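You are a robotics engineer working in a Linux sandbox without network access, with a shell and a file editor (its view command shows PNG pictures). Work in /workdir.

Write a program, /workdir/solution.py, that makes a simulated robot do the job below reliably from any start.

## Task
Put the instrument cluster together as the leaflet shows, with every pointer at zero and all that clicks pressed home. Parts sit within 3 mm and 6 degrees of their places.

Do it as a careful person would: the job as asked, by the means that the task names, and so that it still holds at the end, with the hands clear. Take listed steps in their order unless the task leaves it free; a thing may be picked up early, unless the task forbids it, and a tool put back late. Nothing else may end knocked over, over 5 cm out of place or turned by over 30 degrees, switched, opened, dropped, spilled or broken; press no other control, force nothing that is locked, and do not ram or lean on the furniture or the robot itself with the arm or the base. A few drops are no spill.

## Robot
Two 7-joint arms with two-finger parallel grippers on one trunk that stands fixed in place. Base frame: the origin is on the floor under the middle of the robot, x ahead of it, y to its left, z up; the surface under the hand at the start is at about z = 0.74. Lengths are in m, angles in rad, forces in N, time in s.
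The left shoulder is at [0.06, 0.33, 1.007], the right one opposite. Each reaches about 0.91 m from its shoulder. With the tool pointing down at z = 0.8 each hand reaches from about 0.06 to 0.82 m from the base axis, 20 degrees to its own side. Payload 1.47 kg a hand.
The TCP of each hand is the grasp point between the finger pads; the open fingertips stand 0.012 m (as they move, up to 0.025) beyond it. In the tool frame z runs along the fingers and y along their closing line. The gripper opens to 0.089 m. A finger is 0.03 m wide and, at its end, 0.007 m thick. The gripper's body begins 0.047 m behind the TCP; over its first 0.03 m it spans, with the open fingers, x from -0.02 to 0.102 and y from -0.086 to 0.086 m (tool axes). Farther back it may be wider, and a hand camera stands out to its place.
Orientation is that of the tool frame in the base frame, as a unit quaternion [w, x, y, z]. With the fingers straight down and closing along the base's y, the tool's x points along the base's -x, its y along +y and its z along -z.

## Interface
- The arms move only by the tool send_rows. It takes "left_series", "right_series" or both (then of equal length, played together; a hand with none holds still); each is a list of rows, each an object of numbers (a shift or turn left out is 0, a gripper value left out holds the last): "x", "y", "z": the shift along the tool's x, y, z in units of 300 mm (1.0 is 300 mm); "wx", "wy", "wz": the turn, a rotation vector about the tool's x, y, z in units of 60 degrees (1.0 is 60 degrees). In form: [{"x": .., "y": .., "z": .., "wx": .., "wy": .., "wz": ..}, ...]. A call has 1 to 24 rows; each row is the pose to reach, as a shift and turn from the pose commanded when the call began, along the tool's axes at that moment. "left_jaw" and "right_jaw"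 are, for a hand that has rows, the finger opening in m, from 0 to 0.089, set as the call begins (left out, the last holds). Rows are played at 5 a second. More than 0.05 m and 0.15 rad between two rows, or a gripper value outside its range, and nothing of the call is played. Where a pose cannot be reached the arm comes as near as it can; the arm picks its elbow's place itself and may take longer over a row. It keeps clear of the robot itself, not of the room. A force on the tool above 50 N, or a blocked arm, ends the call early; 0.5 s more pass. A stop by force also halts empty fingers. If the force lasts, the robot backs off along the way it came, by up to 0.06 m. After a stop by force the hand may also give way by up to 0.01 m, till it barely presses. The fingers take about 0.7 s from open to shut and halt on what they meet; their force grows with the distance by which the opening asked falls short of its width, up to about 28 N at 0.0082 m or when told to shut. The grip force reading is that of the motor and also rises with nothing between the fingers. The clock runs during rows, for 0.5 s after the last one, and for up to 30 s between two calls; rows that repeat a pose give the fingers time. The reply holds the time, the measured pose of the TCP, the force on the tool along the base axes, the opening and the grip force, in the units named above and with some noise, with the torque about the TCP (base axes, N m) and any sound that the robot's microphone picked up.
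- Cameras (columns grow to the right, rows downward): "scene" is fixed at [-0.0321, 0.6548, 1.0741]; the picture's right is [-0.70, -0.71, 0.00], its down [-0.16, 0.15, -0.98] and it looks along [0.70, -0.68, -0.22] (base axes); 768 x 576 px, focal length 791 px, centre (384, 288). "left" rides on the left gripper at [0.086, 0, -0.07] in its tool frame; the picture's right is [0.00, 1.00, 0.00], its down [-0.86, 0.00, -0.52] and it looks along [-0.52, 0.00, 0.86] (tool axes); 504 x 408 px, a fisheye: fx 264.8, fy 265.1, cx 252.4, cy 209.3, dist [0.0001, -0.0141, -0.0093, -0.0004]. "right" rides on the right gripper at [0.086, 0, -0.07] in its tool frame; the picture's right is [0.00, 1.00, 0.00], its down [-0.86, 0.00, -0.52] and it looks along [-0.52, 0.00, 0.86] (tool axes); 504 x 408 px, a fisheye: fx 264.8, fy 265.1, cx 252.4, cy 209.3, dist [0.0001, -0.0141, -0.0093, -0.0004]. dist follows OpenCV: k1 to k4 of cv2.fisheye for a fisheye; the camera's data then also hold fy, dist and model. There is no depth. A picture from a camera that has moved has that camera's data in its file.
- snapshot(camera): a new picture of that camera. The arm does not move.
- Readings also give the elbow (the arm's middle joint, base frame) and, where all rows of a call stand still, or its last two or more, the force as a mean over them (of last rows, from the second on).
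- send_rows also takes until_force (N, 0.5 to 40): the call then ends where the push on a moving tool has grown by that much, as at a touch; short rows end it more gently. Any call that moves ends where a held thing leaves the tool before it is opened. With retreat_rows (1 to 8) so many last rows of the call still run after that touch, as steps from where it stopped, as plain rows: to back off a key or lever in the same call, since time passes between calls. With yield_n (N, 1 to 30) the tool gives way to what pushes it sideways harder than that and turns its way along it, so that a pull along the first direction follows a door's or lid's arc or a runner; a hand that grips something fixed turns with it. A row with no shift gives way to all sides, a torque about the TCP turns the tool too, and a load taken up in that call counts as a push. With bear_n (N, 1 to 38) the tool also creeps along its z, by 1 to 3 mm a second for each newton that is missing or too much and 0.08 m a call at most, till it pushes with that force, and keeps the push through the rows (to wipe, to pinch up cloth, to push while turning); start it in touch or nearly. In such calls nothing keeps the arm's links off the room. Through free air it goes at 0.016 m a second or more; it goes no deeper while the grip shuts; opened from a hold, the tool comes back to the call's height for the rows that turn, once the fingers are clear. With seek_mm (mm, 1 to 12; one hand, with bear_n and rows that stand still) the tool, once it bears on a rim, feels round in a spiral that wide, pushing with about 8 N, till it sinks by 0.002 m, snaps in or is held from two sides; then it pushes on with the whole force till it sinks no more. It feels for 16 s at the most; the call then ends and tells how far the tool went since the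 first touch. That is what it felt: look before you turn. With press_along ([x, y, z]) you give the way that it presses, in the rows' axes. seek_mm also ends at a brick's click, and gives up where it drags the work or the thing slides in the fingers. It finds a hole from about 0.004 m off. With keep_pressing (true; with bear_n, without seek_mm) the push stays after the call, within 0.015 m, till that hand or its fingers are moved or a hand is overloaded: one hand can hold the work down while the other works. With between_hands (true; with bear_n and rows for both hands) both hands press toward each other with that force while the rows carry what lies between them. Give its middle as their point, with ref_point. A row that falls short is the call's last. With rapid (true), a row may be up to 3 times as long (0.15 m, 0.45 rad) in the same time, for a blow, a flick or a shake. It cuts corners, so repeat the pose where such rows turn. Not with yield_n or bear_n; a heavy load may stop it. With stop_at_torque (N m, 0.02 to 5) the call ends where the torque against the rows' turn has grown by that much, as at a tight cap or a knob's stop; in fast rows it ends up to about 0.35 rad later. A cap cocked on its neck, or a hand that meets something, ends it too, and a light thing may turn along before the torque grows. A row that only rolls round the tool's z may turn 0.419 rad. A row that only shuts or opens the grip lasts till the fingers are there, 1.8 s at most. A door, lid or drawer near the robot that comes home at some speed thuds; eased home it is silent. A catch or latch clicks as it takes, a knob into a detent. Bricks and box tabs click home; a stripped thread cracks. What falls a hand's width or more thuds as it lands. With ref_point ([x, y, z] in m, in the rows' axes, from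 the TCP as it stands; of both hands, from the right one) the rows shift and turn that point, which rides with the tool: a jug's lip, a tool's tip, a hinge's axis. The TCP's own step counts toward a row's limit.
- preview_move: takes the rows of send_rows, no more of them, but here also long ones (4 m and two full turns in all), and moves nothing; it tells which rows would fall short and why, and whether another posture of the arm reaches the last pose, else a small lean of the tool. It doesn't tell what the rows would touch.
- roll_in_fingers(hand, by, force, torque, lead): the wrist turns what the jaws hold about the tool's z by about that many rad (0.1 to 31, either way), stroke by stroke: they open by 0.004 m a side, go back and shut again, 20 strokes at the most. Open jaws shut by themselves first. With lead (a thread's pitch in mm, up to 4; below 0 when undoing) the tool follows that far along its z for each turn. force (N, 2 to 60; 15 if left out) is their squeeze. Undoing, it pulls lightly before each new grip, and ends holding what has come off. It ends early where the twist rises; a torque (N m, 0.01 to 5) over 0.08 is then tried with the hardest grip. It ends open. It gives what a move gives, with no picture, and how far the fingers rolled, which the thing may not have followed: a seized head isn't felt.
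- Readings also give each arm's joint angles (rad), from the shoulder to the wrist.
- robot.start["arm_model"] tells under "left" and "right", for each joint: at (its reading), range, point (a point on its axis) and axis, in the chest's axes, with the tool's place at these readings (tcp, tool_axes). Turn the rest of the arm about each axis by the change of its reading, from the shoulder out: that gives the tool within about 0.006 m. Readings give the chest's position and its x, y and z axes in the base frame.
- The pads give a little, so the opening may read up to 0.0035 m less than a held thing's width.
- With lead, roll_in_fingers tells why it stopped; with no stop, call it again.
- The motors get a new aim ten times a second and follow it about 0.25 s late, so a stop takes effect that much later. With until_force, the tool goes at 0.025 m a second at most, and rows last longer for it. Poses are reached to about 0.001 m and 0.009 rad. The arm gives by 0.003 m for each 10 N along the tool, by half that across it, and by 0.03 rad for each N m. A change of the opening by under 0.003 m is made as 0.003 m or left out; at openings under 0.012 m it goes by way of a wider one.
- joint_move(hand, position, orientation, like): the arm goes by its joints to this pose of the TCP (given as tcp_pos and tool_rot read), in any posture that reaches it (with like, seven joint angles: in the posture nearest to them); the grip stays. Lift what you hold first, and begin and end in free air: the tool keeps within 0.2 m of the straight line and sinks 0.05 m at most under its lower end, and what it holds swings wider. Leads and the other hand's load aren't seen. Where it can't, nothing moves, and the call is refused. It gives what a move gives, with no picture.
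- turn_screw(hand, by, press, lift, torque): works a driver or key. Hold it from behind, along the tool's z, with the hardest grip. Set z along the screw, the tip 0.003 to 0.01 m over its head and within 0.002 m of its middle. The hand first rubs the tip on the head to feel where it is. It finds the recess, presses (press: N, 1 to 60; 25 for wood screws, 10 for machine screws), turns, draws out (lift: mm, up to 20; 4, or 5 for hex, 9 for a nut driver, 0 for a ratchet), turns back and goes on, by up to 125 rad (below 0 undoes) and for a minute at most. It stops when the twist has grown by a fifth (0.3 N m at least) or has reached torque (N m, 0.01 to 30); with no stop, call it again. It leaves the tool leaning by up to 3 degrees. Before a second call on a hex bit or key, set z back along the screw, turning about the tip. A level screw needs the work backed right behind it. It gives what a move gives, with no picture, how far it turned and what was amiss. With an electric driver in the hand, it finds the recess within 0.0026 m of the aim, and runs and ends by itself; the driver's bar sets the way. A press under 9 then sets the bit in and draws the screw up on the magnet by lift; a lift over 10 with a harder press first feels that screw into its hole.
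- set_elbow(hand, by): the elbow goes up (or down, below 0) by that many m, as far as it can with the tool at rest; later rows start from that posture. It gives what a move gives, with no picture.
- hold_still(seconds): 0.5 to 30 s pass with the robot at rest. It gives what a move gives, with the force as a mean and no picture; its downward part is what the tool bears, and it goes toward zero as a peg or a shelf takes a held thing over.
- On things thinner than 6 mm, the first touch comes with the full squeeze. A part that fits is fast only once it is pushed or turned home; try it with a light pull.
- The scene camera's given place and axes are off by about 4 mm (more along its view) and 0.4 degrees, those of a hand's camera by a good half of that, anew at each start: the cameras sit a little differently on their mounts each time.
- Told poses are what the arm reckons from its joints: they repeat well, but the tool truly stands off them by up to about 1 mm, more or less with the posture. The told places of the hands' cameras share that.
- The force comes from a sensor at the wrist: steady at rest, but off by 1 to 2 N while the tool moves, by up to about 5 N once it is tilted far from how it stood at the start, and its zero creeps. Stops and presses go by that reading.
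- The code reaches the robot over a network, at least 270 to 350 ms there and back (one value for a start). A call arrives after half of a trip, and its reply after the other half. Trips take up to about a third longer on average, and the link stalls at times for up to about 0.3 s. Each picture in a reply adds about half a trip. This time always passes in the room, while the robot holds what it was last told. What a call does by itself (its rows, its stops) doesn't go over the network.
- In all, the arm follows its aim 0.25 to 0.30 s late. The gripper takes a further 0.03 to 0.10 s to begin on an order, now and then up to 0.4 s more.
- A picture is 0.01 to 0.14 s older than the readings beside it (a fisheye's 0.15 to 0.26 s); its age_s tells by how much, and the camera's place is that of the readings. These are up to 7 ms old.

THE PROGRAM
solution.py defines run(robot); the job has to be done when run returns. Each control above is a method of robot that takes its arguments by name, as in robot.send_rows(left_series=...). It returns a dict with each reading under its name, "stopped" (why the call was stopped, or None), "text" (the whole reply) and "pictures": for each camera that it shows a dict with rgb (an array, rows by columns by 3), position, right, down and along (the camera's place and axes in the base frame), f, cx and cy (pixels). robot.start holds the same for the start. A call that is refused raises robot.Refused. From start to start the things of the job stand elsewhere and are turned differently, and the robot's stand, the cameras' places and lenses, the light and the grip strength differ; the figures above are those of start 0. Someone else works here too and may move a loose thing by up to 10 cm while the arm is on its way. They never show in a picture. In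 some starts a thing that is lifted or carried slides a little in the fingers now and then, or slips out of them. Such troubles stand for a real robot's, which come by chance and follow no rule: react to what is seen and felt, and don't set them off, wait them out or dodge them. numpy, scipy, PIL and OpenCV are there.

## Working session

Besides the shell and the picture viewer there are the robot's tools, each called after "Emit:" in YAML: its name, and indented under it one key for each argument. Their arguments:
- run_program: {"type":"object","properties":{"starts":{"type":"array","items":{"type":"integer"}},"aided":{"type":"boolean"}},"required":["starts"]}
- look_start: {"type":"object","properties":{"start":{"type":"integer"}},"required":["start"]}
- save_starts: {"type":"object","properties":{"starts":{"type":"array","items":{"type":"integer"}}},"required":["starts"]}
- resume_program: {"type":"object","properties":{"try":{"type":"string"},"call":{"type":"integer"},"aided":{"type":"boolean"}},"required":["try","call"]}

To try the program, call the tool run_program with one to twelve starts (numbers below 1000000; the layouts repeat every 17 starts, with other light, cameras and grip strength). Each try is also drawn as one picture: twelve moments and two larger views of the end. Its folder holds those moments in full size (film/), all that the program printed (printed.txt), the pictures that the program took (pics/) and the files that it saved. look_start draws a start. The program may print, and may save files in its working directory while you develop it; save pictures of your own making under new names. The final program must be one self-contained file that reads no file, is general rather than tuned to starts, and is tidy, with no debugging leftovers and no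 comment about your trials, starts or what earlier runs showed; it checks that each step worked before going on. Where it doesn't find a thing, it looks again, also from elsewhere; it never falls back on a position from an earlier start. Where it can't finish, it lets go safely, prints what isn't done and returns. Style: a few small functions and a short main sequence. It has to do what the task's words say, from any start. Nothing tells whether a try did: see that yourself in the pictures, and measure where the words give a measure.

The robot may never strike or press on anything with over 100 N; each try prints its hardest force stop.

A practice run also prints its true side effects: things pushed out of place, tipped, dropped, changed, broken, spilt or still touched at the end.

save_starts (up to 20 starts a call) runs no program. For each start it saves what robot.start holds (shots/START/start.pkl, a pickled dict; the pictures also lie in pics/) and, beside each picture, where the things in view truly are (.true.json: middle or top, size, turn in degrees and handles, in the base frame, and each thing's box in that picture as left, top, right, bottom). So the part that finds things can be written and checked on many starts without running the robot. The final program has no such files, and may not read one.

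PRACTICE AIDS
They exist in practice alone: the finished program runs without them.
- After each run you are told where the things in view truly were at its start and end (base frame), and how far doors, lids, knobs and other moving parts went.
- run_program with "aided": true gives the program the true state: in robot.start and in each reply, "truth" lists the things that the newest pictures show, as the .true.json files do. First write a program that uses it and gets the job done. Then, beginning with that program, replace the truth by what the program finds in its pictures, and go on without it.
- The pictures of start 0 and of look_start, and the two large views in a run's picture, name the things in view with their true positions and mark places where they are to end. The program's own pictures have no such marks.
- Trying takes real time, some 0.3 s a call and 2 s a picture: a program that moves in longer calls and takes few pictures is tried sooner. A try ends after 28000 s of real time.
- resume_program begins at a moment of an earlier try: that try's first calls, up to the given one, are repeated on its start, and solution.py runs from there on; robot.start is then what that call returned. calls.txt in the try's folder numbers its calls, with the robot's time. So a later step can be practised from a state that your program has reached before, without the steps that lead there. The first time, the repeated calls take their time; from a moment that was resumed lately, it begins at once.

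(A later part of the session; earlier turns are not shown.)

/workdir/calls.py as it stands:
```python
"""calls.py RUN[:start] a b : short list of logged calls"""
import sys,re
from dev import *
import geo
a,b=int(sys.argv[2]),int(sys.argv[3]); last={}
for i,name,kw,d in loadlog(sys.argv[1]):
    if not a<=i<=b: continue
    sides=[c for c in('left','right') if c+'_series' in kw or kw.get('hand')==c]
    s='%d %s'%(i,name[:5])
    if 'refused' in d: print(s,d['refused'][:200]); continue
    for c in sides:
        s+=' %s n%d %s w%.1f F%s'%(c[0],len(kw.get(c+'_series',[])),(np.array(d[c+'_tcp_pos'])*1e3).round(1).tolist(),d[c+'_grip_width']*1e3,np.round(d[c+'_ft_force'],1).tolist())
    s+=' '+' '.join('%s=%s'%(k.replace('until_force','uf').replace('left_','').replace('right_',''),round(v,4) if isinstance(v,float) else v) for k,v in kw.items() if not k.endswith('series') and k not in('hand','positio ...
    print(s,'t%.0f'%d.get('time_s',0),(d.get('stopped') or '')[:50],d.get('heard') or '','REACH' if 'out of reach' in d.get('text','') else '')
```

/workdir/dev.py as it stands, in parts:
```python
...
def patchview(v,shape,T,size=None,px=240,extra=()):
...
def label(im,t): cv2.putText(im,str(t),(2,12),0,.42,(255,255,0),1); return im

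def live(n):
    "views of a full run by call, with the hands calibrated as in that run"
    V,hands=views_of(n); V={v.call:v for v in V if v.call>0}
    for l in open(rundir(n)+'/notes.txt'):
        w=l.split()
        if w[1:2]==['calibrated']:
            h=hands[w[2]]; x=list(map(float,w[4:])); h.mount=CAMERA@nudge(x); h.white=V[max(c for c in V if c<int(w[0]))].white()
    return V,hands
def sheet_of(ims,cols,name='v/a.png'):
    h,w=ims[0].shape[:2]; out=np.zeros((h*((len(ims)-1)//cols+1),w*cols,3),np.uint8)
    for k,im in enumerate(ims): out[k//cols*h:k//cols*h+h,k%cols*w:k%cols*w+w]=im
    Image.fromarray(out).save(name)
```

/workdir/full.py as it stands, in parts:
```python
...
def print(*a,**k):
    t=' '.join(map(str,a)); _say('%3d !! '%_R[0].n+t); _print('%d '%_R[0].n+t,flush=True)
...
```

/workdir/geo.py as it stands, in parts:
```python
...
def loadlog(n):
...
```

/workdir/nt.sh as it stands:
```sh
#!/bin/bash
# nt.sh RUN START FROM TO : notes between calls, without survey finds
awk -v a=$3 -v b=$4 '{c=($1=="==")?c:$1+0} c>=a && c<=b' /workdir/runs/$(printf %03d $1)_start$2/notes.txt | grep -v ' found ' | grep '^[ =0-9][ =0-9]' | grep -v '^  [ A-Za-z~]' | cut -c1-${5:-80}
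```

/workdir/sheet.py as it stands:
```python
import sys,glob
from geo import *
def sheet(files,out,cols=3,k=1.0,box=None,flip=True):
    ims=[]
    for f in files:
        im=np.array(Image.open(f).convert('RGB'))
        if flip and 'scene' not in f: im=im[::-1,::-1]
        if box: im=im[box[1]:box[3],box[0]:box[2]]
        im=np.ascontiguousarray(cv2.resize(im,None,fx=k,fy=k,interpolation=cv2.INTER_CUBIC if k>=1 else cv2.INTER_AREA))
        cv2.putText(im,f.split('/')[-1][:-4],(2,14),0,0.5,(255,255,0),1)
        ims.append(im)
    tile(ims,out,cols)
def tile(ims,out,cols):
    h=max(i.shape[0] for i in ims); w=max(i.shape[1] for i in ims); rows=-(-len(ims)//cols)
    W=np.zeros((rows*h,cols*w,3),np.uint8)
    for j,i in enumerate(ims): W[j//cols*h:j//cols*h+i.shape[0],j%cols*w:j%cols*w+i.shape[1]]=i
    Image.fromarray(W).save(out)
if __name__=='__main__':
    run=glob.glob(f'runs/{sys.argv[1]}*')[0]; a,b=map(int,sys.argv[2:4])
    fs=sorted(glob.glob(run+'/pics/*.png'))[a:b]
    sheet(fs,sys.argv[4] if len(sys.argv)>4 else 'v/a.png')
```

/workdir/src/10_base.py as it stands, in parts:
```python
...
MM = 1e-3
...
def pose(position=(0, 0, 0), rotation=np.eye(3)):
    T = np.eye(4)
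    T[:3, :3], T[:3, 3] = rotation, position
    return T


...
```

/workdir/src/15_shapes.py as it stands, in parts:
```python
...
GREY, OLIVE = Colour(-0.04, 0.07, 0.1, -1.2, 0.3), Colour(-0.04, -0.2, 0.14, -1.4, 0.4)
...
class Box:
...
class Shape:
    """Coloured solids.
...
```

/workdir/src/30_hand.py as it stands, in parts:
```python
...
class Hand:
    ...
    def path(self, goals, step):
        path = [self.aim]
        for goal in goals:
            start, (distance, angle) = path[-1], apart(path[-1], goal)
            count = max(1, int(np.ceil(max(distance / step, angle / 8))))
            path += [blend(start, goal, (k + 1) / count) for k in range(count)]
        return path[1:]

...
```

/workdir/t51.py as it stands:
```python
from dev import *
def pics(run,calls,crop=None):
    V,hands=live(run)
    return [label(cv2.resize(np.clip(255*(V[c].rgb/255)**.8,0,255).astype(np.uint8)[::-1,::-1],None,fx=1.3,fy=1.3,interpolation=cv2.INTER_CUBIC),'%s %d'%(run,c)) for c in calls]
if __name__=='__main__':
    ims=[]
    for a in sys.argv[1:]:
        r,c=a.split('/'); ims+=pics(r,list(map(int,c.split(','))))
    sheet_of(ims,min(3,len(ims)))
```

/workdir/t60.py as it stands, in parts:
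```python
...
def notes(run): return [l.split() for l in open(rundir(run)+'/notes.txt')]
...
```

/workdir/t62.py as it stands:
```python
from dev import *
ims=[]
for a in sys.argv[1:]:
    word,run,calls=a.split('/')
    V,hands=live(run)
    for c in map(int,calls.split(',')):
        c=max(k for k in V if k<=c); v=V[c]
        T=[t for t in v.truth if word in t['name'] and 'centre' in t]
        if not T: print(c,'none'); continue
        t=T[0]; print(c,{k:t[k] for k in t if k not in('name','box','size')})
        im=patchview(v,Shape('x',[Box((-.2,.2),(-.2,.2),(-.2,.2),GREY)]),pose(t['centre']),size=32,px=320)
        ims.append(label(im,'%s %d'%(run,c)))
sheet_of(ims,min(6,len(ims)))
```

```bash
cd /workdir; python3 calls.py 30:27 500 512 | cut -c1-170; python3 t62.py short/30:27/492 | head -0; cat > t68.py <<'E'
"zoom on a base point: RUN:START/x,y,z/calls"
from dev import *
ims=[]
for a in sys.argv[1:]:
    run,p,calls=a.split('/'); V,hands=live(run); p=np.array(list(map(float,p.split(','))))
    for c in map(int,calls.split(',')):
        v=V[c]; im=patchview(v,Shape('x',[Box((-.2,.2),(-.2,.2),(-.2,.2),GREY)]),pose(p[:3]*MM),size=p[3] if len(p)>3 else 30,px=380)
        print(c,[(t['name'][:12],t['centre'],t['yaw'],t['tilt']) for t in v.truth if 'centre' in t and 'yaw' in t and np.linalg.norm(t['centre']-p[:3]*MM)<.025])
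        ims.append(label(im,'%s %d'%(run,c)))
sheet_of(ims,min(5,len(ims)))
E
python3 t68.py 30:27/552,174,826/501,559 30:27/552,174,786/510,568 30:27/556,120,786/448; python3 - <<'E'
from geo import *
for i,name,kw,r in loadlog('30:42'):
    if i in (327,329): print(i,r.get('refused') or r['text'][-420:])
    if i in (326,328,329,330): print(i,r['left_joint angles'])
    if i==327: print(kw)
E
```

```text
500 send_ l n3 [550.8, 175.4, 840.8] w11.2 F[-0.1, -0.1, -0.2]  t915   
501 snaps camera=left t0   
502 send_ l n6 [549.0, 170.5, 816.5] w11.2 F[-0.1, 0.2, 0.0] uf=4 t918   
503 send_ l n3 [548.8, 171.7, 813.6] w11.2 F[-0.1, 0.0, -0.2] uf=4 t919   
504 send_ l n5 [548.5, 171.5, 810.8] w11.2 F[-0.1, 0.1, 0.1] uf=1.5 t921 stopped in row 4 (left hand): the force on the too  
505 send_ l n3 [550.8, 173.7, 815.4] w11.2 F[-0.2, 0.0, -0.3] uf=4 t922   
506 send_ l n3 [550.6, 173.6, 812.4] w11.2 F[-0.2, 0.1, -0.3] uf=4 t924   
507 send_ l n7 [551.5, 173.2, 808.8] w11.2 F[-0.2, 0.8, 0.0] uf=2.0 t926 stopped in row 4 (left hand): the force on the too  
508 send_ l n2 [551.6, 173.0, 809.1] w16.4 F[-0.1, -0.1, -0.1] jaw=0.0162 t927   
509 send_ l n3 [550.9, 173.1, 831.2] w16.4 F[-0.2, 0.2, -0.4]  t929   
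510 snaps camera=left t0   
511 send_ l n3 [551.5, 173.7, 874.9] w16.4 F[-0.3, 0.2, -0.4]  t931   
512 send_ r n2 [394.1, -499.9, 944.8] w17.6 F[-0.1, -0.6, 0.4]  t932   
501 [('short orange', [0.549, 0.178, 0.819], -91.0, 0)]
559 [('short orange', [0.546, 0.178, 0.819], -91.0, 0)]
510 [('short orange', [0.549, 0.182, 0.781], -139.0, 89)]
568 [('short orange', [0.556, 0.163, 0.786], -151.0, 90), ('short orange', [0.549, 0.182, 0.781], -139.0, 89)]
448 [('long orange ', [0.551, 0.127, 0.783], -90.0, 0)]
326 [-1.237, 0.45, 1.616, 2.313, 2.171, -0.602, -2.286]
327 it found no way there; nothing moved
{'hand': 'left', 'position': [0.44700062669170504, 0.13204013300347808, 0.875], 'orientation': [np.float64(-0.04855626526143831), np.float64(0.9514109227310653), np.float64(0.21902316657563173), np.float64(0.21092272925189173)], 'like': [0.5583314151039066, 0.067109936738327, -0.0003986931043038041, 2.503896715580607, -0.8725071827029011, 0.4861810986432261, 1.776159269015945]}
328 [-0.236, 0.138, 0.782, 2.243, 2.431, -0.546, 0.887]
329 2, 0.985, 0.001, 0.174]
right_ft_force: [-0.8, 0.3, 0.3]
right_ft_torque: [-0.05, -0.1, -0.01]
right_grip_width: 0.0167
right_finger_force: 0.1
right_joint angles: [-0.515, -0.51, -0.026, 2.686, 0.258, 0.677, -0.719]
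right_elbow: [-0.0249, -0.2829, 1.2878]
left joints allow a turn about the tool's z of: [6.283, 0.0]
chest position: [0.0, -0.0001, 1.0071]
chest axes: [[1.0, 0.0, 0.0], [0.0, 1.0, 0.0], [0.0, 0.0, 1.0]]
329 [1.478, 0.38, -0.967, 2.04, 3.065, -0.599, 3.054]
330 [1.478, 0.38, -0.967, 2.042, 3.061, -0.597, 3.056]Exception ignored on flushing sys.stdout:
BrokenPipeError: [Errno 32] Broken pipe
```

View /workdir/v/a.png

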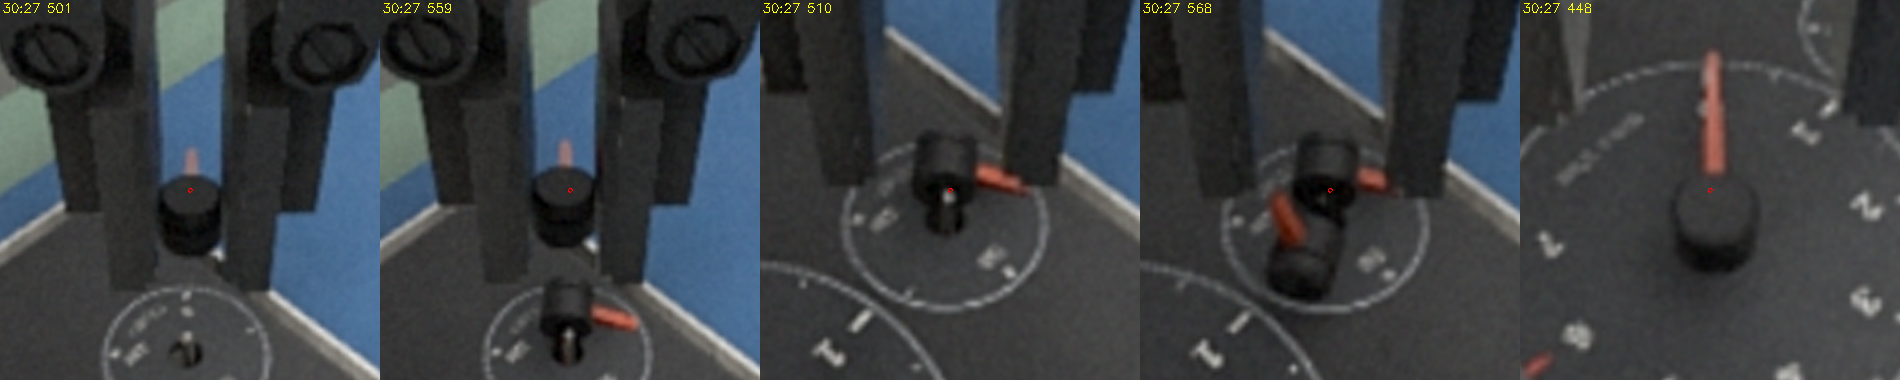

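```bash
cd /workdir; cat > t69.py <<'E'
import glob,sys
from geo import *
for d in sorted(glob.glob('runs/0[23][089]_*')):
    if int(d[5:8])<28: continue
    L=[l.split() for l in open(d+'/notes.txt')]; s=''
    for k,w in enumerate(L):
        if w[1:2]==['touch'] and 'pointer' in w:
            ov=[]; j=k+1
            while L[j][1]=='over': ov.append(L[j][2]); j+=1
            nd=L[j]
            s+=' | %s t%s o%s'%(w[2][0],w[4][:4],','.join(o[:3] for o in ov))+(' n%s,%s z%s a%s'%(nd[5],nd[6],nd[7],nd[-1]) if nd[1]=='needle' else ' XX')
    if s: print(d[5:8],d.split('start')[1],s)
E
python3 t69.py
```

```text
028 10  | l t0.68 o0.7 n-1.1,0.2 z-0.3 a-1.1 | l t0.82 o0.9 n0,-0.3 z-0.3 a0.2 | s t-0.3 o0.8 n-1.4,0.2 z-0.4 a-1.9 | s t1.13 o2.6 n0.1,0 z-0.1 a0.7
028 12  | l t0.62 o3.0 n-0.3,0.5 z-0.2 a0.6 | l t0.08 o0.9 n0.7,0.2 z0 a0.6 | s t-0.3 o0.8 n0.5,0.2 z0 a0.5 | s t4.30 o9.3,9.1,9.3,9.3,9.1,9.4,9.2,9.3,9.0,9.4,9.2,9.6,9.4,9.2,9.2,9.3,9.3,9.3,9.1,9.2,9.0,9.2,8.8,9.4 XX | s t1.38 o3.6 n1.4,-0.5 z0.2 a-3.3
028 15  | l t-1.0 o1.0 n0,1.1 z-0.2 a1 | l t4.30 o2.8 n0.4,-0.4 z-0.2 a1.1 | s t-0.4 o0.8 n-0.2,-0.6 z-0.1 a0.1 | s t0.15 o3.9 n0.7,0.2 z0.1 a1.5
028 16  | l t-0.6 o3.6 n-0.7,-0.4 z-0.4 a0.5 | l t-0.1 o0.9 n-0.4,-0.4 z-0.3 a-0.1 | s t0.08 o1.0 n0.3,0 z-0.2 a0.9 | s t-0.5 o3.2 n0.5,-1 z0.1 a-9.6
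028 18  | l t-0.7 o3.6 n-0.1,-0.6 z-0.3 a-2.6 | l t3.36 o1.4 n-0.6,-0.1 z-0.3 a-0.9 | s t-1.2 o1.1 n-0.4,-0.2 z-0.1 a1 | s t-0.0 o3.3 n0.8,-0.2 z0.1 a-8.6
028 23  | l t0.65 o0.7 n-1,-0.5 z-0.4 a-0.5 | l t-0.1 o2.8 n-0.5,-0.2 z-0.2 a0.1 | s t-0.4 o0.9 n-0.1,-0.5 z-0.1 a-0.2 | s t1.28 o3.2 n0.2,0 z0 a-8.4
028 4  | l t0.09 o0.8 n-0.4,-0.2 z-0.2 a0.2 | l t0.19 o0.9 n-0.4,0.5 z-0.2 a0.4 | s t-0.1 o2.9 n-0.1,-0.1 z-0.1 a-1.9 | s t0.90 o1.0 n0.8,0.3 z0.1 a-1.1
029 17  | l t-1.6 o2.6 n-0.4,0.6 z-0.1 a1.4 | l t-0.0 o0.8 n0,0.4 z0 a-0.1 | s t-1.1 o3.1 n-0.4,-0.1 z-0.1 a-4.1 | s t-0.0 o0.8 n-0.2,-0.2 z0 a-0.5
029 22  | l t0.07 o2.5 n0.9,-0.1 z0 a-0.7 | l t-0.0 o0.8 n-0.4,-0.1 z-0.4 a-0.8 | s t-2.8 o3.7 n0.4,0.4 z0 a-2.2 | s t0.27 o4.3,2.1 n-0.2,-0.2 z-0.1 a-0.7
029 25  | l t-1.3 o3.2 n0,-0.2 z-0.1 a-4.4 | l t-0.4 o1.7 n0.4,-0.3 z0 a1.1 | s t-2.4 o3.5 n0.2,-0.5 z0 a-29.3 | s t-0.8 o1.1 n-0.1,-0.6 z-0.1 a0.5
029 26  | l t-0.8 o0.8 n-0.9,0.2 z-0.1 a-1.7 | l t0.17 o1.5 n-0.2,-0.3 z-0.1 a0.8 | s t-1.5 o2.9 n-0.3,-0.1 z-0.1 a0.3 | s t-0.2 o2.7 n0.5,0.5 z0.1 a7.6
029 28  | l t-1.5 o2.5 n-0.8,-0.1 z-0.2 a0.6 | l t0.51 o3.6 n-0.3,0.2 z-0.2 a4.1 | s t0.07 o1.1 n-0.6,0 z-0.3 a0.2 | s t-0.6 o1.2 n0.2,-0.1 z-0.1 a1.9
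029 30  | l t-0.0 o1.5 n0.4,-0.9 z0 a-2.6 | l t-0.7 o2.9 n0.3,-0.1 z0 a0.2 | s t-1.0 o2.8 n-0.3,0 z-0.2 a-0.7 | s t-1.2 o3.2 n0.5,-0.4 z0 a-12.3
029 31  | l t0.48 o1.2 n0,0.1 z0 a11.4 | l t0.27 o2.7 n0.4,-0.2 z-0.1 a0.2 | s t-0.8 o1.3 n0.4,0.1 z-0.1 a0.4 | s t-0.4 o1.0 n-0.3,0.1 z-0.1 a0.2
029 35  | l t-0.1 o2.8 n-1,0.4 z-0.3 a0.3 | l t-0.3 o1.3 n-1.1,0.2 z-0.4 a-4.7 | s t-0.9 o3.0 n0.2,-0.7 z0 a-2.5 | s t-0.5 o0.8 n0,-0.2 z-0.1 a0
029 36  | l t-0.2 o1.0 n-0.3,0.4 z-0.2 a-0.3 | l t0.90 o2.0 n0.4,0.2 z0.1 a-0.3 | s t-1.9 o0.8 n-0.5,0.4 z-0.3 a4.4 | s t-0.1 o1.6 n0.4,0.6 z-0.1 a-0.5
029 40  | l t-0.3 o1.1 n-0.6,-0.1 z-0.3 a0.2 | l t-0.9 o1.1 n-0.4,0 z-0.3 a0 | s t-0.8 o0.6 n-0.1,0 z-0.1 a1 | s t-0.0 o0.9 n-0.7,0.1 z-0.2 a0.5
030 21  | l t-1.7 o2.7 n0.2,0.1 z-0.1 a6.5 | l t-0.5 o0.9 n0.1,0.2 z-0.3 a0.2 | s t-1.5 o0.8 n-0.5,0 z-0.2 a0.9 | s t0.04 o3.1 n0.1,-0.2 z-0.2 a-0.2
030 27  | l t0.25 o1.2 n-0.1,-0.4 z-0.1 a-0.8 | l t-0.1 o1.0 n-0.7,-0.4 z-0.1 a0.4 | s t-0.4 o3.5 XX | s t-2.9 o2.4 XX
030 29  | l t-1.3 o0.8 n-0.3,0.6 z-0.3 a-4.9 | l t-0.8 o3.3 n-0.1,1 z-0.3 a6.1 | s t-1.9 o1.0 n-0.1,0.6 z-0.2 a2.5 | s t-2.0 o1.0 n-0.4,0.6 z-0.1 a-0.8
030 32  | l t-1.5 o2.1 n-0.5,0.2 z-0.3 a0.9 | l t-0.6 o0.7 n-0.9,-0.7 z-0.3 a0.5 | s t-0.8 o2.8 n0.1,-0.8 z-0.1 a-3.3 | s t-0.0 o2.7 n-1,0.3 z-0.2 a1
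030 34  | l t-0.1 o1.0 n-0.2,-0.2 z-0.1 a-0.2 | l t-1.0 o1.0 n-0.4,0.1 z-0.2 a-1 | s t-1.5 o3.6 n-0.1,-0.8 z-0.2 a0.8 | s t-0.1 o0.8 n0,0 z0 a0.2
030 37  | l t-0.8 o1.0 n-0.6,0.2 z-0.4 a-15.2 | l t-0.3 o1.2 n-0.2,0.3 z-0.1 a0.5 | s t-1.1 o1.5 n-0.3,0.1 z-0.2 a29.5 | s t0.47 o3.5 n1,0.3 z0 a3.4
030 41  | l t-1.1 o1.2 n-0.4,-0.3 z-0.3 a-0.5 | l t-0.0 o1.0 n0.3,-0.5 z-0.1 a-0.5 | s t-2.1 o2.1 n0.5,-0.2 z0 a-5.1 | s t-1.6 o3.8 n0.6,-0.2 z0 a-3.5
030 43  | l t-0.2 o4.4,1.1 n-0.7,-0.3 z-0.3 a0.2 | l t-0.3 o1.6 n-0.2,-0.5 z-0.3 a1.6 | s t-1.7 o0.9 n-0.9,-0.6 z-0.3 a0.1 | s t0.20 o0.9 n0.3,-0.1 z0 a-0.1
030 45  | l t-1.0 o1.2 n1.4,-0.3 z0.1 a0.3 | l t-2.1 o1.0 n0.3,-0.7 z0.1 a0.9 | s t-2.3 o0.9 n0.7,0.2 z0.1 a0 | s t-0.7 o1.3 n0.6,-0.3 z0 a-1.6
030 48  | l t-1.5 o1.0 n-0.8,0.2 z-0.3 a0.4 | l t0.14 o3.7 n0.4,0.3 z-0.1 a2.6 | s t-1.0 o1.1 n-1.1,-0.2 z-0.3 a-0.1 | s t0.06 o3.6 n-0.1,0.2 z-0.1 a-16.5
030 52  | l t-1.1 o3.8 n1,0 z0.1 a-0.7 | l t-0.8 o3.7 n-0.9,0 z-0.3 a0.4 | s t-0.4 o3.9 n0.8,-0.1 z0 a-0.5 | s t-0.3 o3.0 n0.1,-0.1 z-0.1 a0.2
```

```bash
cd /workdir; cat > t70.py <<'E'
import glob,sys
from geo import *
import numpy as np
np.set_printoptions(precision=1,suppress=True)
rows=[]
for d in sorted(glob.glob('runs/0[23][089]_*')):
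    if int(d[5:8])<28: continue
    run='%d:%s'%(int(d[5:8]),d.split('start')[1]); G={i:r for i,_,_,r in loadlog(run)}
    L=[l.split() for l in open(d+'/notes.txt')]
    for k,w in enumerate(L):
        if w[1:2]==['touch'] and 'pointer' in w and L[k+2][1]=='needle':
            o=L[k+1]; c=int(o[0]); n=L[k+2]
            F=np.array(G[c]['left_ft_force'])-G[c-1]['left_ft_force']; a=np.radians(135); R=np.array([[np.cos(a),np.sin(a)],[-np.sin(a),np.cos(a)]])
            p=(np.array(G[c]['left_tcp_pos'])-G[c-1]['left_tcp_pos'])*1e3; q=(np.array(G[c+1]['left_tcp_pos'])-G[c]['left_tcp_pos'])*1e3
            rows.append([float(o[2]),*(R@F[:2]),F[2],float(n[5])-float(o[3]),float(n[6])-float(o[4]),float(o[3]),float(o[4]),float(n[5]),float(n[6]),*(R@p[:2]),float(w[4])])
r=np.array(rows); P=r[r[:,0]>2]; Q=r[r[:,0]<=2]
print('depth Fx Fy Fz | hub-tried | tried | hub | moved | touch'); print(P[:30]); np.set_printoptions(precision=2)
print(P.mean(0),P.std(0),Q.mean(0),Q.std(0),sep='\n'); print(np.corrcoef(P[:,[1,2,4,5,6,7]].T))
E
python3 t70.py; python3 - <<'E'
import sys; sys.path.insert(0,'/workdir')
from geo import *
for i,name,kw,r in loadlog('30:27'):
    if i==507: print(r['text'][:500])
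E
```

```text
depth Fx Fy Fz | hub-tried | tried | hub | moved | touch
[[ 2.6 -0.1  0.1 -0.1  0.  -0.1  0.1  0.1  0.1  0.   0.4 -0.1  1.1]
 [ 3.  -0.3 -0.  -0.1 -0.2  0.1 -0.1  0.4 -0.3  0.5  0.6  1.1  0.6]
 [ 3.6  0.3 -0.3  0.2  1.3 -0.6  0.1  0.1  1.4 -0.5  0.2  0.2  1.4]
 [ 2.8  0.4 -0.1  0.1  0.3  0.3  0.1 -0.7  0.4 -0.4  0.1 -0.1  4.3]
 [ 3.9  0.1 -0.1  0.2  1.4  0.1 -0.7  0.1  0.7  0.2 -0.4 -0.4  0.1]
 [ 3.6  0.4  0.1 -0.1 -1.2 -0.5  0.5  0.1 -0.7 -0.4  0.1 -0.6 -0.7]
 [ 3.2  0.1 -0.5  0.2  0.6 -0.9 -0.1 -0.1  0.5 -1.  -0.2 -0.1 -0.5]
 [ 3.6  0.1 -0.1  0.   0.   0.1 -0.1 -0.7 -0.1 -0.6 -0.1 -0.4 -0.8]
 [ 3.3  0.6 -0.1  0.3  0.6 -0.3  0.2  0.1  0.8 -0.2  0.2  0.4 -0.1]
 [ 2.8 -0.6  0.3 -0.2 -0.3 -0.2 -0.2  0.  -0.5 -0.2 -0.3 -0.3 -0.1]
 [ 3.2 -0.3 -0.1  0.1  0.7 -0.4 -0.5  0.4  0.2  0.  -0.6 -0.1  1.3]
 [ 2.9 -0.2  0.2  0.1 -0.2  0.1  0.1 -0.2 -0.1 -0.1  0.7 -0.6 -0.1]
 [ 2.6  0.4 -0.1  0.3 -0.7 -0.1  0.3  0.7 -0.4  0.6  0.4  1.3 -1.7]
 [ 3.1  0.4 -0.1  0.  -0.4 -0.2  0.   0.1 -0.4 -0.1 -0.2 -0.1 -1.1]
 [ 2.5 -0.1  0.3  0.3  0.9 -0.1  0.   0.   0.9 -0.1  0.1 -0.3  0.1]
 [ 3.7 -0.1  0.6 -0.5  0.3  0.4  0.1  0.   0.4  0.4  0.1 -0.1 -2.8]
 [ 3.2 -0.1  0.1 -0.1 -0.1 -0.6  0.1  0.4  0.  -0.2  0.1 -0.3 -1.4]
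 [ 3.5 -0.1  0.1 -0.1  0.  -0.8  0.2  0.3  0.2 -0.5 -0.1  0.1 -2.4]
 [ 2.9  0.3  0.   0.  -1.   0.2  0.7 -0.3 -0.3 -0.1  0.1  0.3 -1.6]
 [ 2.7 -0.2  0.2 -0.1  0.2  0.4  0.3  0.1  0.5  0.5 -0.1  0.7 -0.2]
 [ 2.5  0.1 -0.1  0.  -1.5  0.   0.7 -0.1 -0.8 -0.1  0.5 -0.5 -1.5]
 [ 3.6  0.2  0.1  0.1 -0.4  0.4  0.1 -0.2 -0.3  0.2 -0.7 -0.1  0.5]
 [ 2.9  0.6 -0.1  0.1  0.  -0.1  0.3  0.   0.3 -0.1  0.2 -0.5 -0.7]
 [ 2.8  0.1  0.1 -0.1 -0.1  0.2 -0.2 -0.2 -0.3  0.   0.2 -0.2 -1.1]
 [ 3.2  0.1 -0.1  0.2  0.5 -0.5  0.   0.1  0.5 -0.4 -0.1 -0.5 -1.2]
 [ 2.7 -0.1 -0.2 -0.2  0.2  0.   0.2 -0.2  0.4 -0.2 -0.  -0.7  0.3]
 [ 2.8  0.3  0.1  0.1 -0.6  0.4 -0.4  0.  -1.   0.4 -0.8  0.3 -0.1]
 [ 3.   0.1 -0.1  0.1  0.2 -0.6  0.  -0.1  0.2 -0.7  0.6  0.  -1. ]
 [ 2.7  0.2 -0.1 -0.2 -0.1  0.3  0.3 -0.2  0.2  0.1  0.1 -0.1 -1.7]
 [ 3.1  0.1 -0.1  0.1  0.4 -0.1 -0.3 -0.1  0.1 -0.2 -0.5 -0.2  0. ]]
[ 3.13  0.12  0.01  0.01  0.04 -0.05  0.06 -0.02  0.1  -0.07  0.   -0.09
 -0.49]
[0.47 0.26 0.19 0.19 0.63 0.4  0.27 0.32 0.56 0.4  0.37 0.59 1.19]
[ 1.04  0.02 -0.07  0.48 -0.12 -0.03 -0.07 -0.   -0.19 -0.03 -0.13 -0.07
 -0.45]
[0.27 0.26 0.22 0.27 0.49 0.29 0.28 0.3  0.53 0.38 0.48 0.65 0.89]
[[ 1.   -0.37 -0.07  0.03  0.15 -0.27]
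 [-0.37  1.   -0.2   0.27 -0.01  0.23]
 [-0.07 -0.2   1.   -0.07 -0.47 -0.16]
 [ 0.03  0.27 -0.07  1.    0.08 -0.42]
 [ 0.15 -0.01 -0.47  0.08  1.   -0.03]
 [-0.27  0.23 -0.16 -0.42 -0.03  1.  ]]
time_s: 925.7
left_tcp_pos: [0.5515, 0.1732, 0.8088]
left_tool_rot: [-0.001, 0.924, -0.382, 0.0]
left_ft_force: [-0.2, 0.8, 0.0]
left_ft_torque: [-0.03, -0.01, 0.01]
left_grip_width: 0.0112
left_finger_force: 28.6
left_joint angles: [0.288, 0.37, 0.023, 2.049, -0.014, 0.721, -0.463]
left_elbow: [0.2081, 0.285, 1.261]
right_tcp_pos: [0.3941, -0.4999, 0.9449]
right_tool_rot: [0.0, 0.985, 0.0, 0.173]
right_ft_force: [-0.2, -0.7, 0.3]
right_ft_torque: [0.11, -0.03, 0.03]
right_grip_width: 0.0176
rig
```

```bash
cd /workdir; ./nt.sh 30 52 370 480 | cut -c1-60 | awk '$2=="over"{printf "%s(%s,%s) ",$3,$4,$5; next}{print}'; echo; ./nt.sh 30 29 200 365 | cut -c1-60 | awk '$2=="over"{printf "%s(%s,%s) ",$3,$4,$5; next}{print}'; echo;  ./nt.sh 30 32 330 470 | cut -c1-70
```

```text
371 plan left 2.98 434.4 303.5 775.4 -44.7 179.9
377 inspect lamp 0.78 446.8 291.9 753.6 43.5 90
377 plan left 2.98 435 304.6 775.4 -46.9 179.9
379 still lamp 0.67 0 0 0.8 0 0.6 0
395 hand-over lamp 0.77 0.1 1 -0.9 0 0 0
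404 plan right 3.96 473.3 -58.3 786.5 -89.9 180
408 in hand lamp 0.40 -0.3 0 -0.2 0 0 0
408 remeasure circuit board 0.79 -0.6 -0.9 0.3 0 0 0
411 touch lamp -0.24 475.2 -57.7 789.3 -90.2 179.9
4.20(0.6,0.2) 5.90(0.2,0.2) 3.00(0.2,0.4) 6.20(0.2,0.2) 5.90(0.5,0.2) 7.60(-0.3,0.4) 8.10(-0.2,0.1) 9.10(0.3,-0.6) 3.90(-0.4,0.4) 7.30(-0.4,0.3) 8.10(-0.7,0.3) 4.40(-0.1,0.1) 7.90(-0.5,0.1) 8.90(-0.6,-0.4) 8.00(-0.6,0.3) 9.00(0.2,-0.7) 5.90(0.7,0.2) 7.90(0.2,0.3) 7.90(-0.3,-0.1) 8.60(0,-0.3) 8.10(0,0) 10.50(-0.5,-1.4) 8.00(1.3,-0.1) 4.10(-0.2,1.7) 476 !! lamp: the lamp did not go in
== lamp (call 486, cpu 137)

1.30(-0.2,0) 203 pressed lamp 1.00 -0.5 0.1 0.2 0.2 -0.1 0.2
== lamp (call 205, cpu 126)
205 plan left 3.94 378.3 233.5 775.4 -14.1 180
205 plan left 3.94 378.3 233.5 775.4 -14.1 180
214 inspect lamp 0.77 394.3 229.9 753.3 69.3 90
214 plan left 3.12 377.9 235.5 776.5 -19.8 180
216 still lamp 0.07 -0.8 0 -0.9 0 -0.8 0
220 inspect lamp 0.05 392.4 230.1 754.4 71.4 90
220 !! lamp: the lamp is no longer there
== lamp (call 224, cpu 133)
252 plan left 2.98 351 293 775.2 46.8 180
252 plan left 2.98 351 293 775.2 46.8 180
258 inspect lamp 0.82 362.3 304.9 752.8 135.8 90
258 plan left 2.98 350.1 292.6 776.6 45.4 180
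260 still lamp 0.70 0.2 0 0.7 0 1 0
276 hand-over lamp 0.78 -0.1 -0.1 -1.7 0 0 0
285 plan right 1.87 479.4 -1.5 787.2 160 180
289 in hand lamp 0.44 0 0 0.1 0 0 0
289 remeasure circuit board 0.93 -1 0.6 -0.2 0 0 0.1
292 touch lamp 3.78 480.2 -2.8 785.8 160.3 179.8
7.80(0.3,0.1) 7.40(-1,0.2) 7.70(0.4,0.2) 6.30(0.7,-0.8) 4.40(-0.2,-0.1) 4.50(0.3,0.1) 4.50(-0.6,-0.5) 4.60(-0.3,0.2) 4.40(-0.3,-0.1) 4.60(-0.5,0.4) 4.50(-0.8,-0.9) 4.50(-0.2,0.3) 4.30(-0.1,-0.9) 4.40(0.1,0.2) 4.60(0.7,0.2) 6.90(0,1) 4.50(0.5,-0.1) 7.00(0.3,1.1) 4.30(0.9,-0.4) 4.30(-1,0.2) 4.40(0.6,-0.5) 4.20(0.9,-0.1) 7.30(-0.7,1.2) 6.20(0.7,0) 360 !! lamp: the lamp did not go in
== lamp (call 370, cpu 176)

330 in hand lamp 0.39 -0.2 0 -0.1 0 0 0
330 remeasure circuit board 0.94 -0.7 -0.2 0.5 0 0 -0.1
333 touch lamp 1.77 474.4 152.1 788 -10.3 179.9
336 over  1.60 -0.3 0 1.6 0 -0.1 -0.2
338 pressed lamp 1.00 0 -0.3 0.4 0.1 -0.1 -0.2
== lamp (call 340, cpu 136)
340 plan left 56.95 549.8 237 775 85.3 180
340 plan left 56.95 549.8 237 775 85.3 180
349 inspect lamp 0.71 548.8 232.2 754.1 165.5 90
349 plan left 56.95 550 236.6 775.3 75.4 180
351 still lamp 0.70 -0.1 0 -0.2 0 1.8 0
356 plan left 8.40 478.1 232.6 775.2 0 180
362 plan left 5.00 478.6 233.1 773.4 -0.2 179.8
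368 inspect lamp 0.17 496.3 232.6 752 93.7 89.9
368 plan left 56.95 487.7 233 775 -0.4 180
372 still lamp 0.57 0.6 0 -0.2 0 0.3 0
377 plan left 8.40 478.1 232.6 775.2 0 180
381 plan left 8.32 478.4 232.4 774.6 -0.1 179.9
387 inspect lamp 0.77 492.5 231.5 753 90.7 90
387 plan left 56.95 497 231.6 775 0.8 179.9
391 still lamp 0.62 0.4 0 -0.5 0 2.5 0
396 plan left 8.40 478.1 232.6 775.3 0 179.9
400 plan left 8.07 477.7 232 774.6 -0.1 179.7
406 inspect lamp 0.73 493.7 232 752.8 89.7 89.8
406 plan left 56.95 498.1 232 775.2 -0.8 179.7
410 still lamp 0.63 -0.1 0 0.1 0 2.1 0
415 plan left 8.13 478 232.7 775.2 0 179.7
419 !! lamp: the lamp could not be stood up
== lamp (call 423, cpu 146)
449 plan left 4.57 479.2 234.8 775.2 -3.6 180
449 plan left 4.57 479.2 234.8 775.2 -3.6 180
455 inspect lamp 0.74 495.5 232.2 753.5 91.6 90
455 plan left 10.85 478.2 231.4 775.3 2.2 180
457 still lamp 0.73 0.7 0 0.4 0 -1.1 0
```

```bash
cd /workdir; python3 calls.py 30:52 408 432 | cut -c1-130; python3 calls.py 30:29 289 312 | cut -c1-130; python3 t51.py 30:52/408 30:29/289,276
```

```text
408 snaps camera=right t0   
409 send_ r n8 [475.9, -58.5, 795.8] w12.0 F[0.1, 0.6, 0.6] uf=4 t768   
410 send_ r n3 [475.1, -57.7, 791.8] w12.0 F[0.2, 0.9, 0.4] uf=4 t769   
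411 send_ r n5 [475.2, -57.7, 789.3] w12.0 F[0.0, 1.1, 0.6] uf=1.5 t771 stopped in row 4 (right hand): the force on the to  
412 send_ r n3 [472.5, -57.8, 793.8] w12.0 F[0.2, 0.6, 0.5] uf=4 t772   
413 send_ r n3 [472.6, -58.4, 790.9] w12.0 F[2.1, 2.1, 1.2] uf=4 t774   
414 send_ r n6 [472.6, -58.9, 789.0] w12.0 F[1.2, 0.9, -0.4] uf=2.0 t775 stopped in row 3 (right hand): the force on the to  
415 send_ r n2 [472.6, -58.5, 790.7] w12.0 F[0.5, 1.5, 0.1] uf=4 t776 stopped in row 2 (right hand): the force on the to  
416 send_ r n2 [472.0, -58.0, 794.9] w12.0 F[-0.2, 1.0, 0.2] uf=4 t778   
417 send_ r n2 [472.6, -57.8, 792.3] w12.0 F[0.7, 0.7, 0.3] uf=4 t779   
418 send_ r n7 [472.8, -58.4, 787.8] w12.0 F[1.3, 1.2, -0.1] uf=2.0 t781 stopped in row 4 (right hand): the force on the to  
419 send_ r n2 [471.7, -57.8, 794.0] w12.0 F[0.7, 0.4, 2.1] uf=4 t782   
420 send_ r n3 [472.6, -58.4, 791.0] w12.0 F[1.3, 0.5, -0.3] uf=4 t784 stopped in row 3 (right hand): the force on the to  
421 send_ r n2 [471.9, -56.8, 796.1] w12.0 F[-0.1, 0.7, 0.2] uf=4 t785   
422 send_ r n3 [472.8, -58.0, 792.6] w12.0 F[-0.2, 0.9, 0.7] uf=4 t786   
423 send_ r n7 [472.6, -58.7, 790.7] w12.0 F[1.0, 0.4, 0.3] uf=2.0 t788 stopped in row 3 (right hand): the force on the to  
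424 send_ r n2 [472.0, -57.6, 795.5] w12.0 F[0.4, 0.8, 0.3] uf=4 t789   
425 send_ r n3 [472.2, -57.3, 793.3] w12.0 F[0.2, 1.2, 1.1] uf=4 t791   
426 send_ r n7 [472.8, -57.9, 792.4] w12.0 F[0.8, 0.5, -0.2] uf=2.0 t792 stopped in row 3 (right hand): the force on the to  
427 send_ r n2 [471.4, -58.0, 797.9] w12.0 F[-0.4, 0.8, 0.3] uf=4 t794   
428 send_ r n3 [472.1, -57.9, 793.6] w12.0 F[0.2, 1.1, 1.3] uf=4 t795   
429 send_ r n7 [472.5, -58.1, 792.9] w12.0 F[0.9, 0.8, -0.2] uf=2.0 t796 stopped in row 3 (right hand): the force on the to  
430 send_ r n2 [471.7, -58.1, 798.2] w12.0 F[-0.2, 0.8, 0.4] uf=4 t798   
431 send_ r n3 [471.5, -58.1, 794.6] w12.0 F[-0.2, 0.7, 0.5] uf=4 t799   
432 send_ r n8 [471.8, -58.6, 793.9] w12.0 F[0.9, 1.1, 0.5] uf=2.0 t801 stopped in row 3 (right hand): the force on the to  
289 snaps camera=right t0   
290 send_ r n8 [479.4, -2.9, 795.5] w12.1 F[-0.1, 0.5, 0.1] uf=4 t553   
291 send_ r n2 [478.4, -3.5, 792.6] w12.1 F[-0.3, 0.3, 0.0] uf=4 t555   
292 send_ r n5 [480.2, -2.8, 785.8] w12.1 F[0.2, 0.5, 0.3] uf=1.5 t557 stopped in row 5 (right hand): the force on the to  
293 send_ r n3 [483.4, -1.8, 790.1] w12.1 F[-0.6, 0.2, -0.3] uf=4 t558   
294 send_ r n2 [483.3, -1.8, 789.1] w12.1 F[-0.3, 0.2, 0.1] uf=4 t560 stopped in row 2 (right hand): the force on the to  
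295 send_ r n2 [483.3, -2.0, 793.1] w12.1 F[-0.1, 0.3, -0.2] uf=4 t561   
296 send_ r n2 [483.4, -0.4, 790.9] w12.1 F[-0.4, 0.0, -0.2] uf=4 t562   
297 send_ r n8 [483.4, -0.5, 788.7] w12.1 F[0.1, 0.4, 0.5] uf=2.0 t564 stopped in row 3 (right hand): the force on the to  
298 send_ r n2 [483.1, -2.0, 793.0] w12.1 F[-0.1, 0.2, -0.1] uf=4 t565   
299 send_ r n2 [482.8, -0.9, 790.5] w12.1 F[-0.2, 0.4, 0.0] uf=4 t566   
300 send_ r n8 [483.4, -1.9, 789.0] w12.1 F[-0.2, 0.2, 0.6] uf=2.0 t568 stopped in row 4 (right hand): the force on the to  
301 send_ r n2 [483.1, -0.6, 793.4] w12.1 F[-0.3, 0.1, -0.1] uf=4 t569   
302 send_ r n2 [483.4, -0.8, 790.2] w12.1 F[-0.1, 0.3, 0.1] uf=4 t571   
303 send_ r n7 [482.6, -2.1, 787.6] w12.1 F[-0.3, 0.7, -0.1] uf=2.0 t572 stopped in row 4 (right hand): the force on the to  
304 send_ r n2 [483.9, -0.7, 792.1] w12.1 F[-0.5, 0.2, -0.2] uf=4 t574   
305 send_ r n3 [482.7, -1.5, 789.2] w12.1 F[-0.3, 0.3, -0.1] uf=4 t575   
306 send_ r n7 [483.1, -1.3, 785.7] w12.1 F[-0.3, 0.6, 0.2] uf=2.0 t577 stopped in row 4 (right hand): the force on the to  
307 send_ r n2 [484.4, -1.0, 789.9] w12.1 F[-0.3, 0.1, -0.1] uf=4 t578   
308 send_ r n2 [483.1, -1.7, 787.7] w12.1 F[-0.2, 0.4, 0.1] uf=4 t579   
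309 send_ r n6 [483.6, -1.9, 785.8] w12.1 F[-0.4, 0.4, 0.5] uf=2.0 t581 stopped in row 3 (right hand): the force on the to  
310 send_ r n2 [482.8, -1.1, 789.9] w12.1 F[-0.1, 0.2, -0.2] uf=4 t582   
311 send_ r n2 [482.4, -1.2, 787.6] w12.1 F[-0.1, 0.2, -0.1] uf=4 t583   
312 send_ r n6 [482.7, -0.9, 785.8] w12.1 F[-0.1, 0.2, 0.7] uf=2.0 t585 stopped in row 3 (right hand): the force on the to  
```

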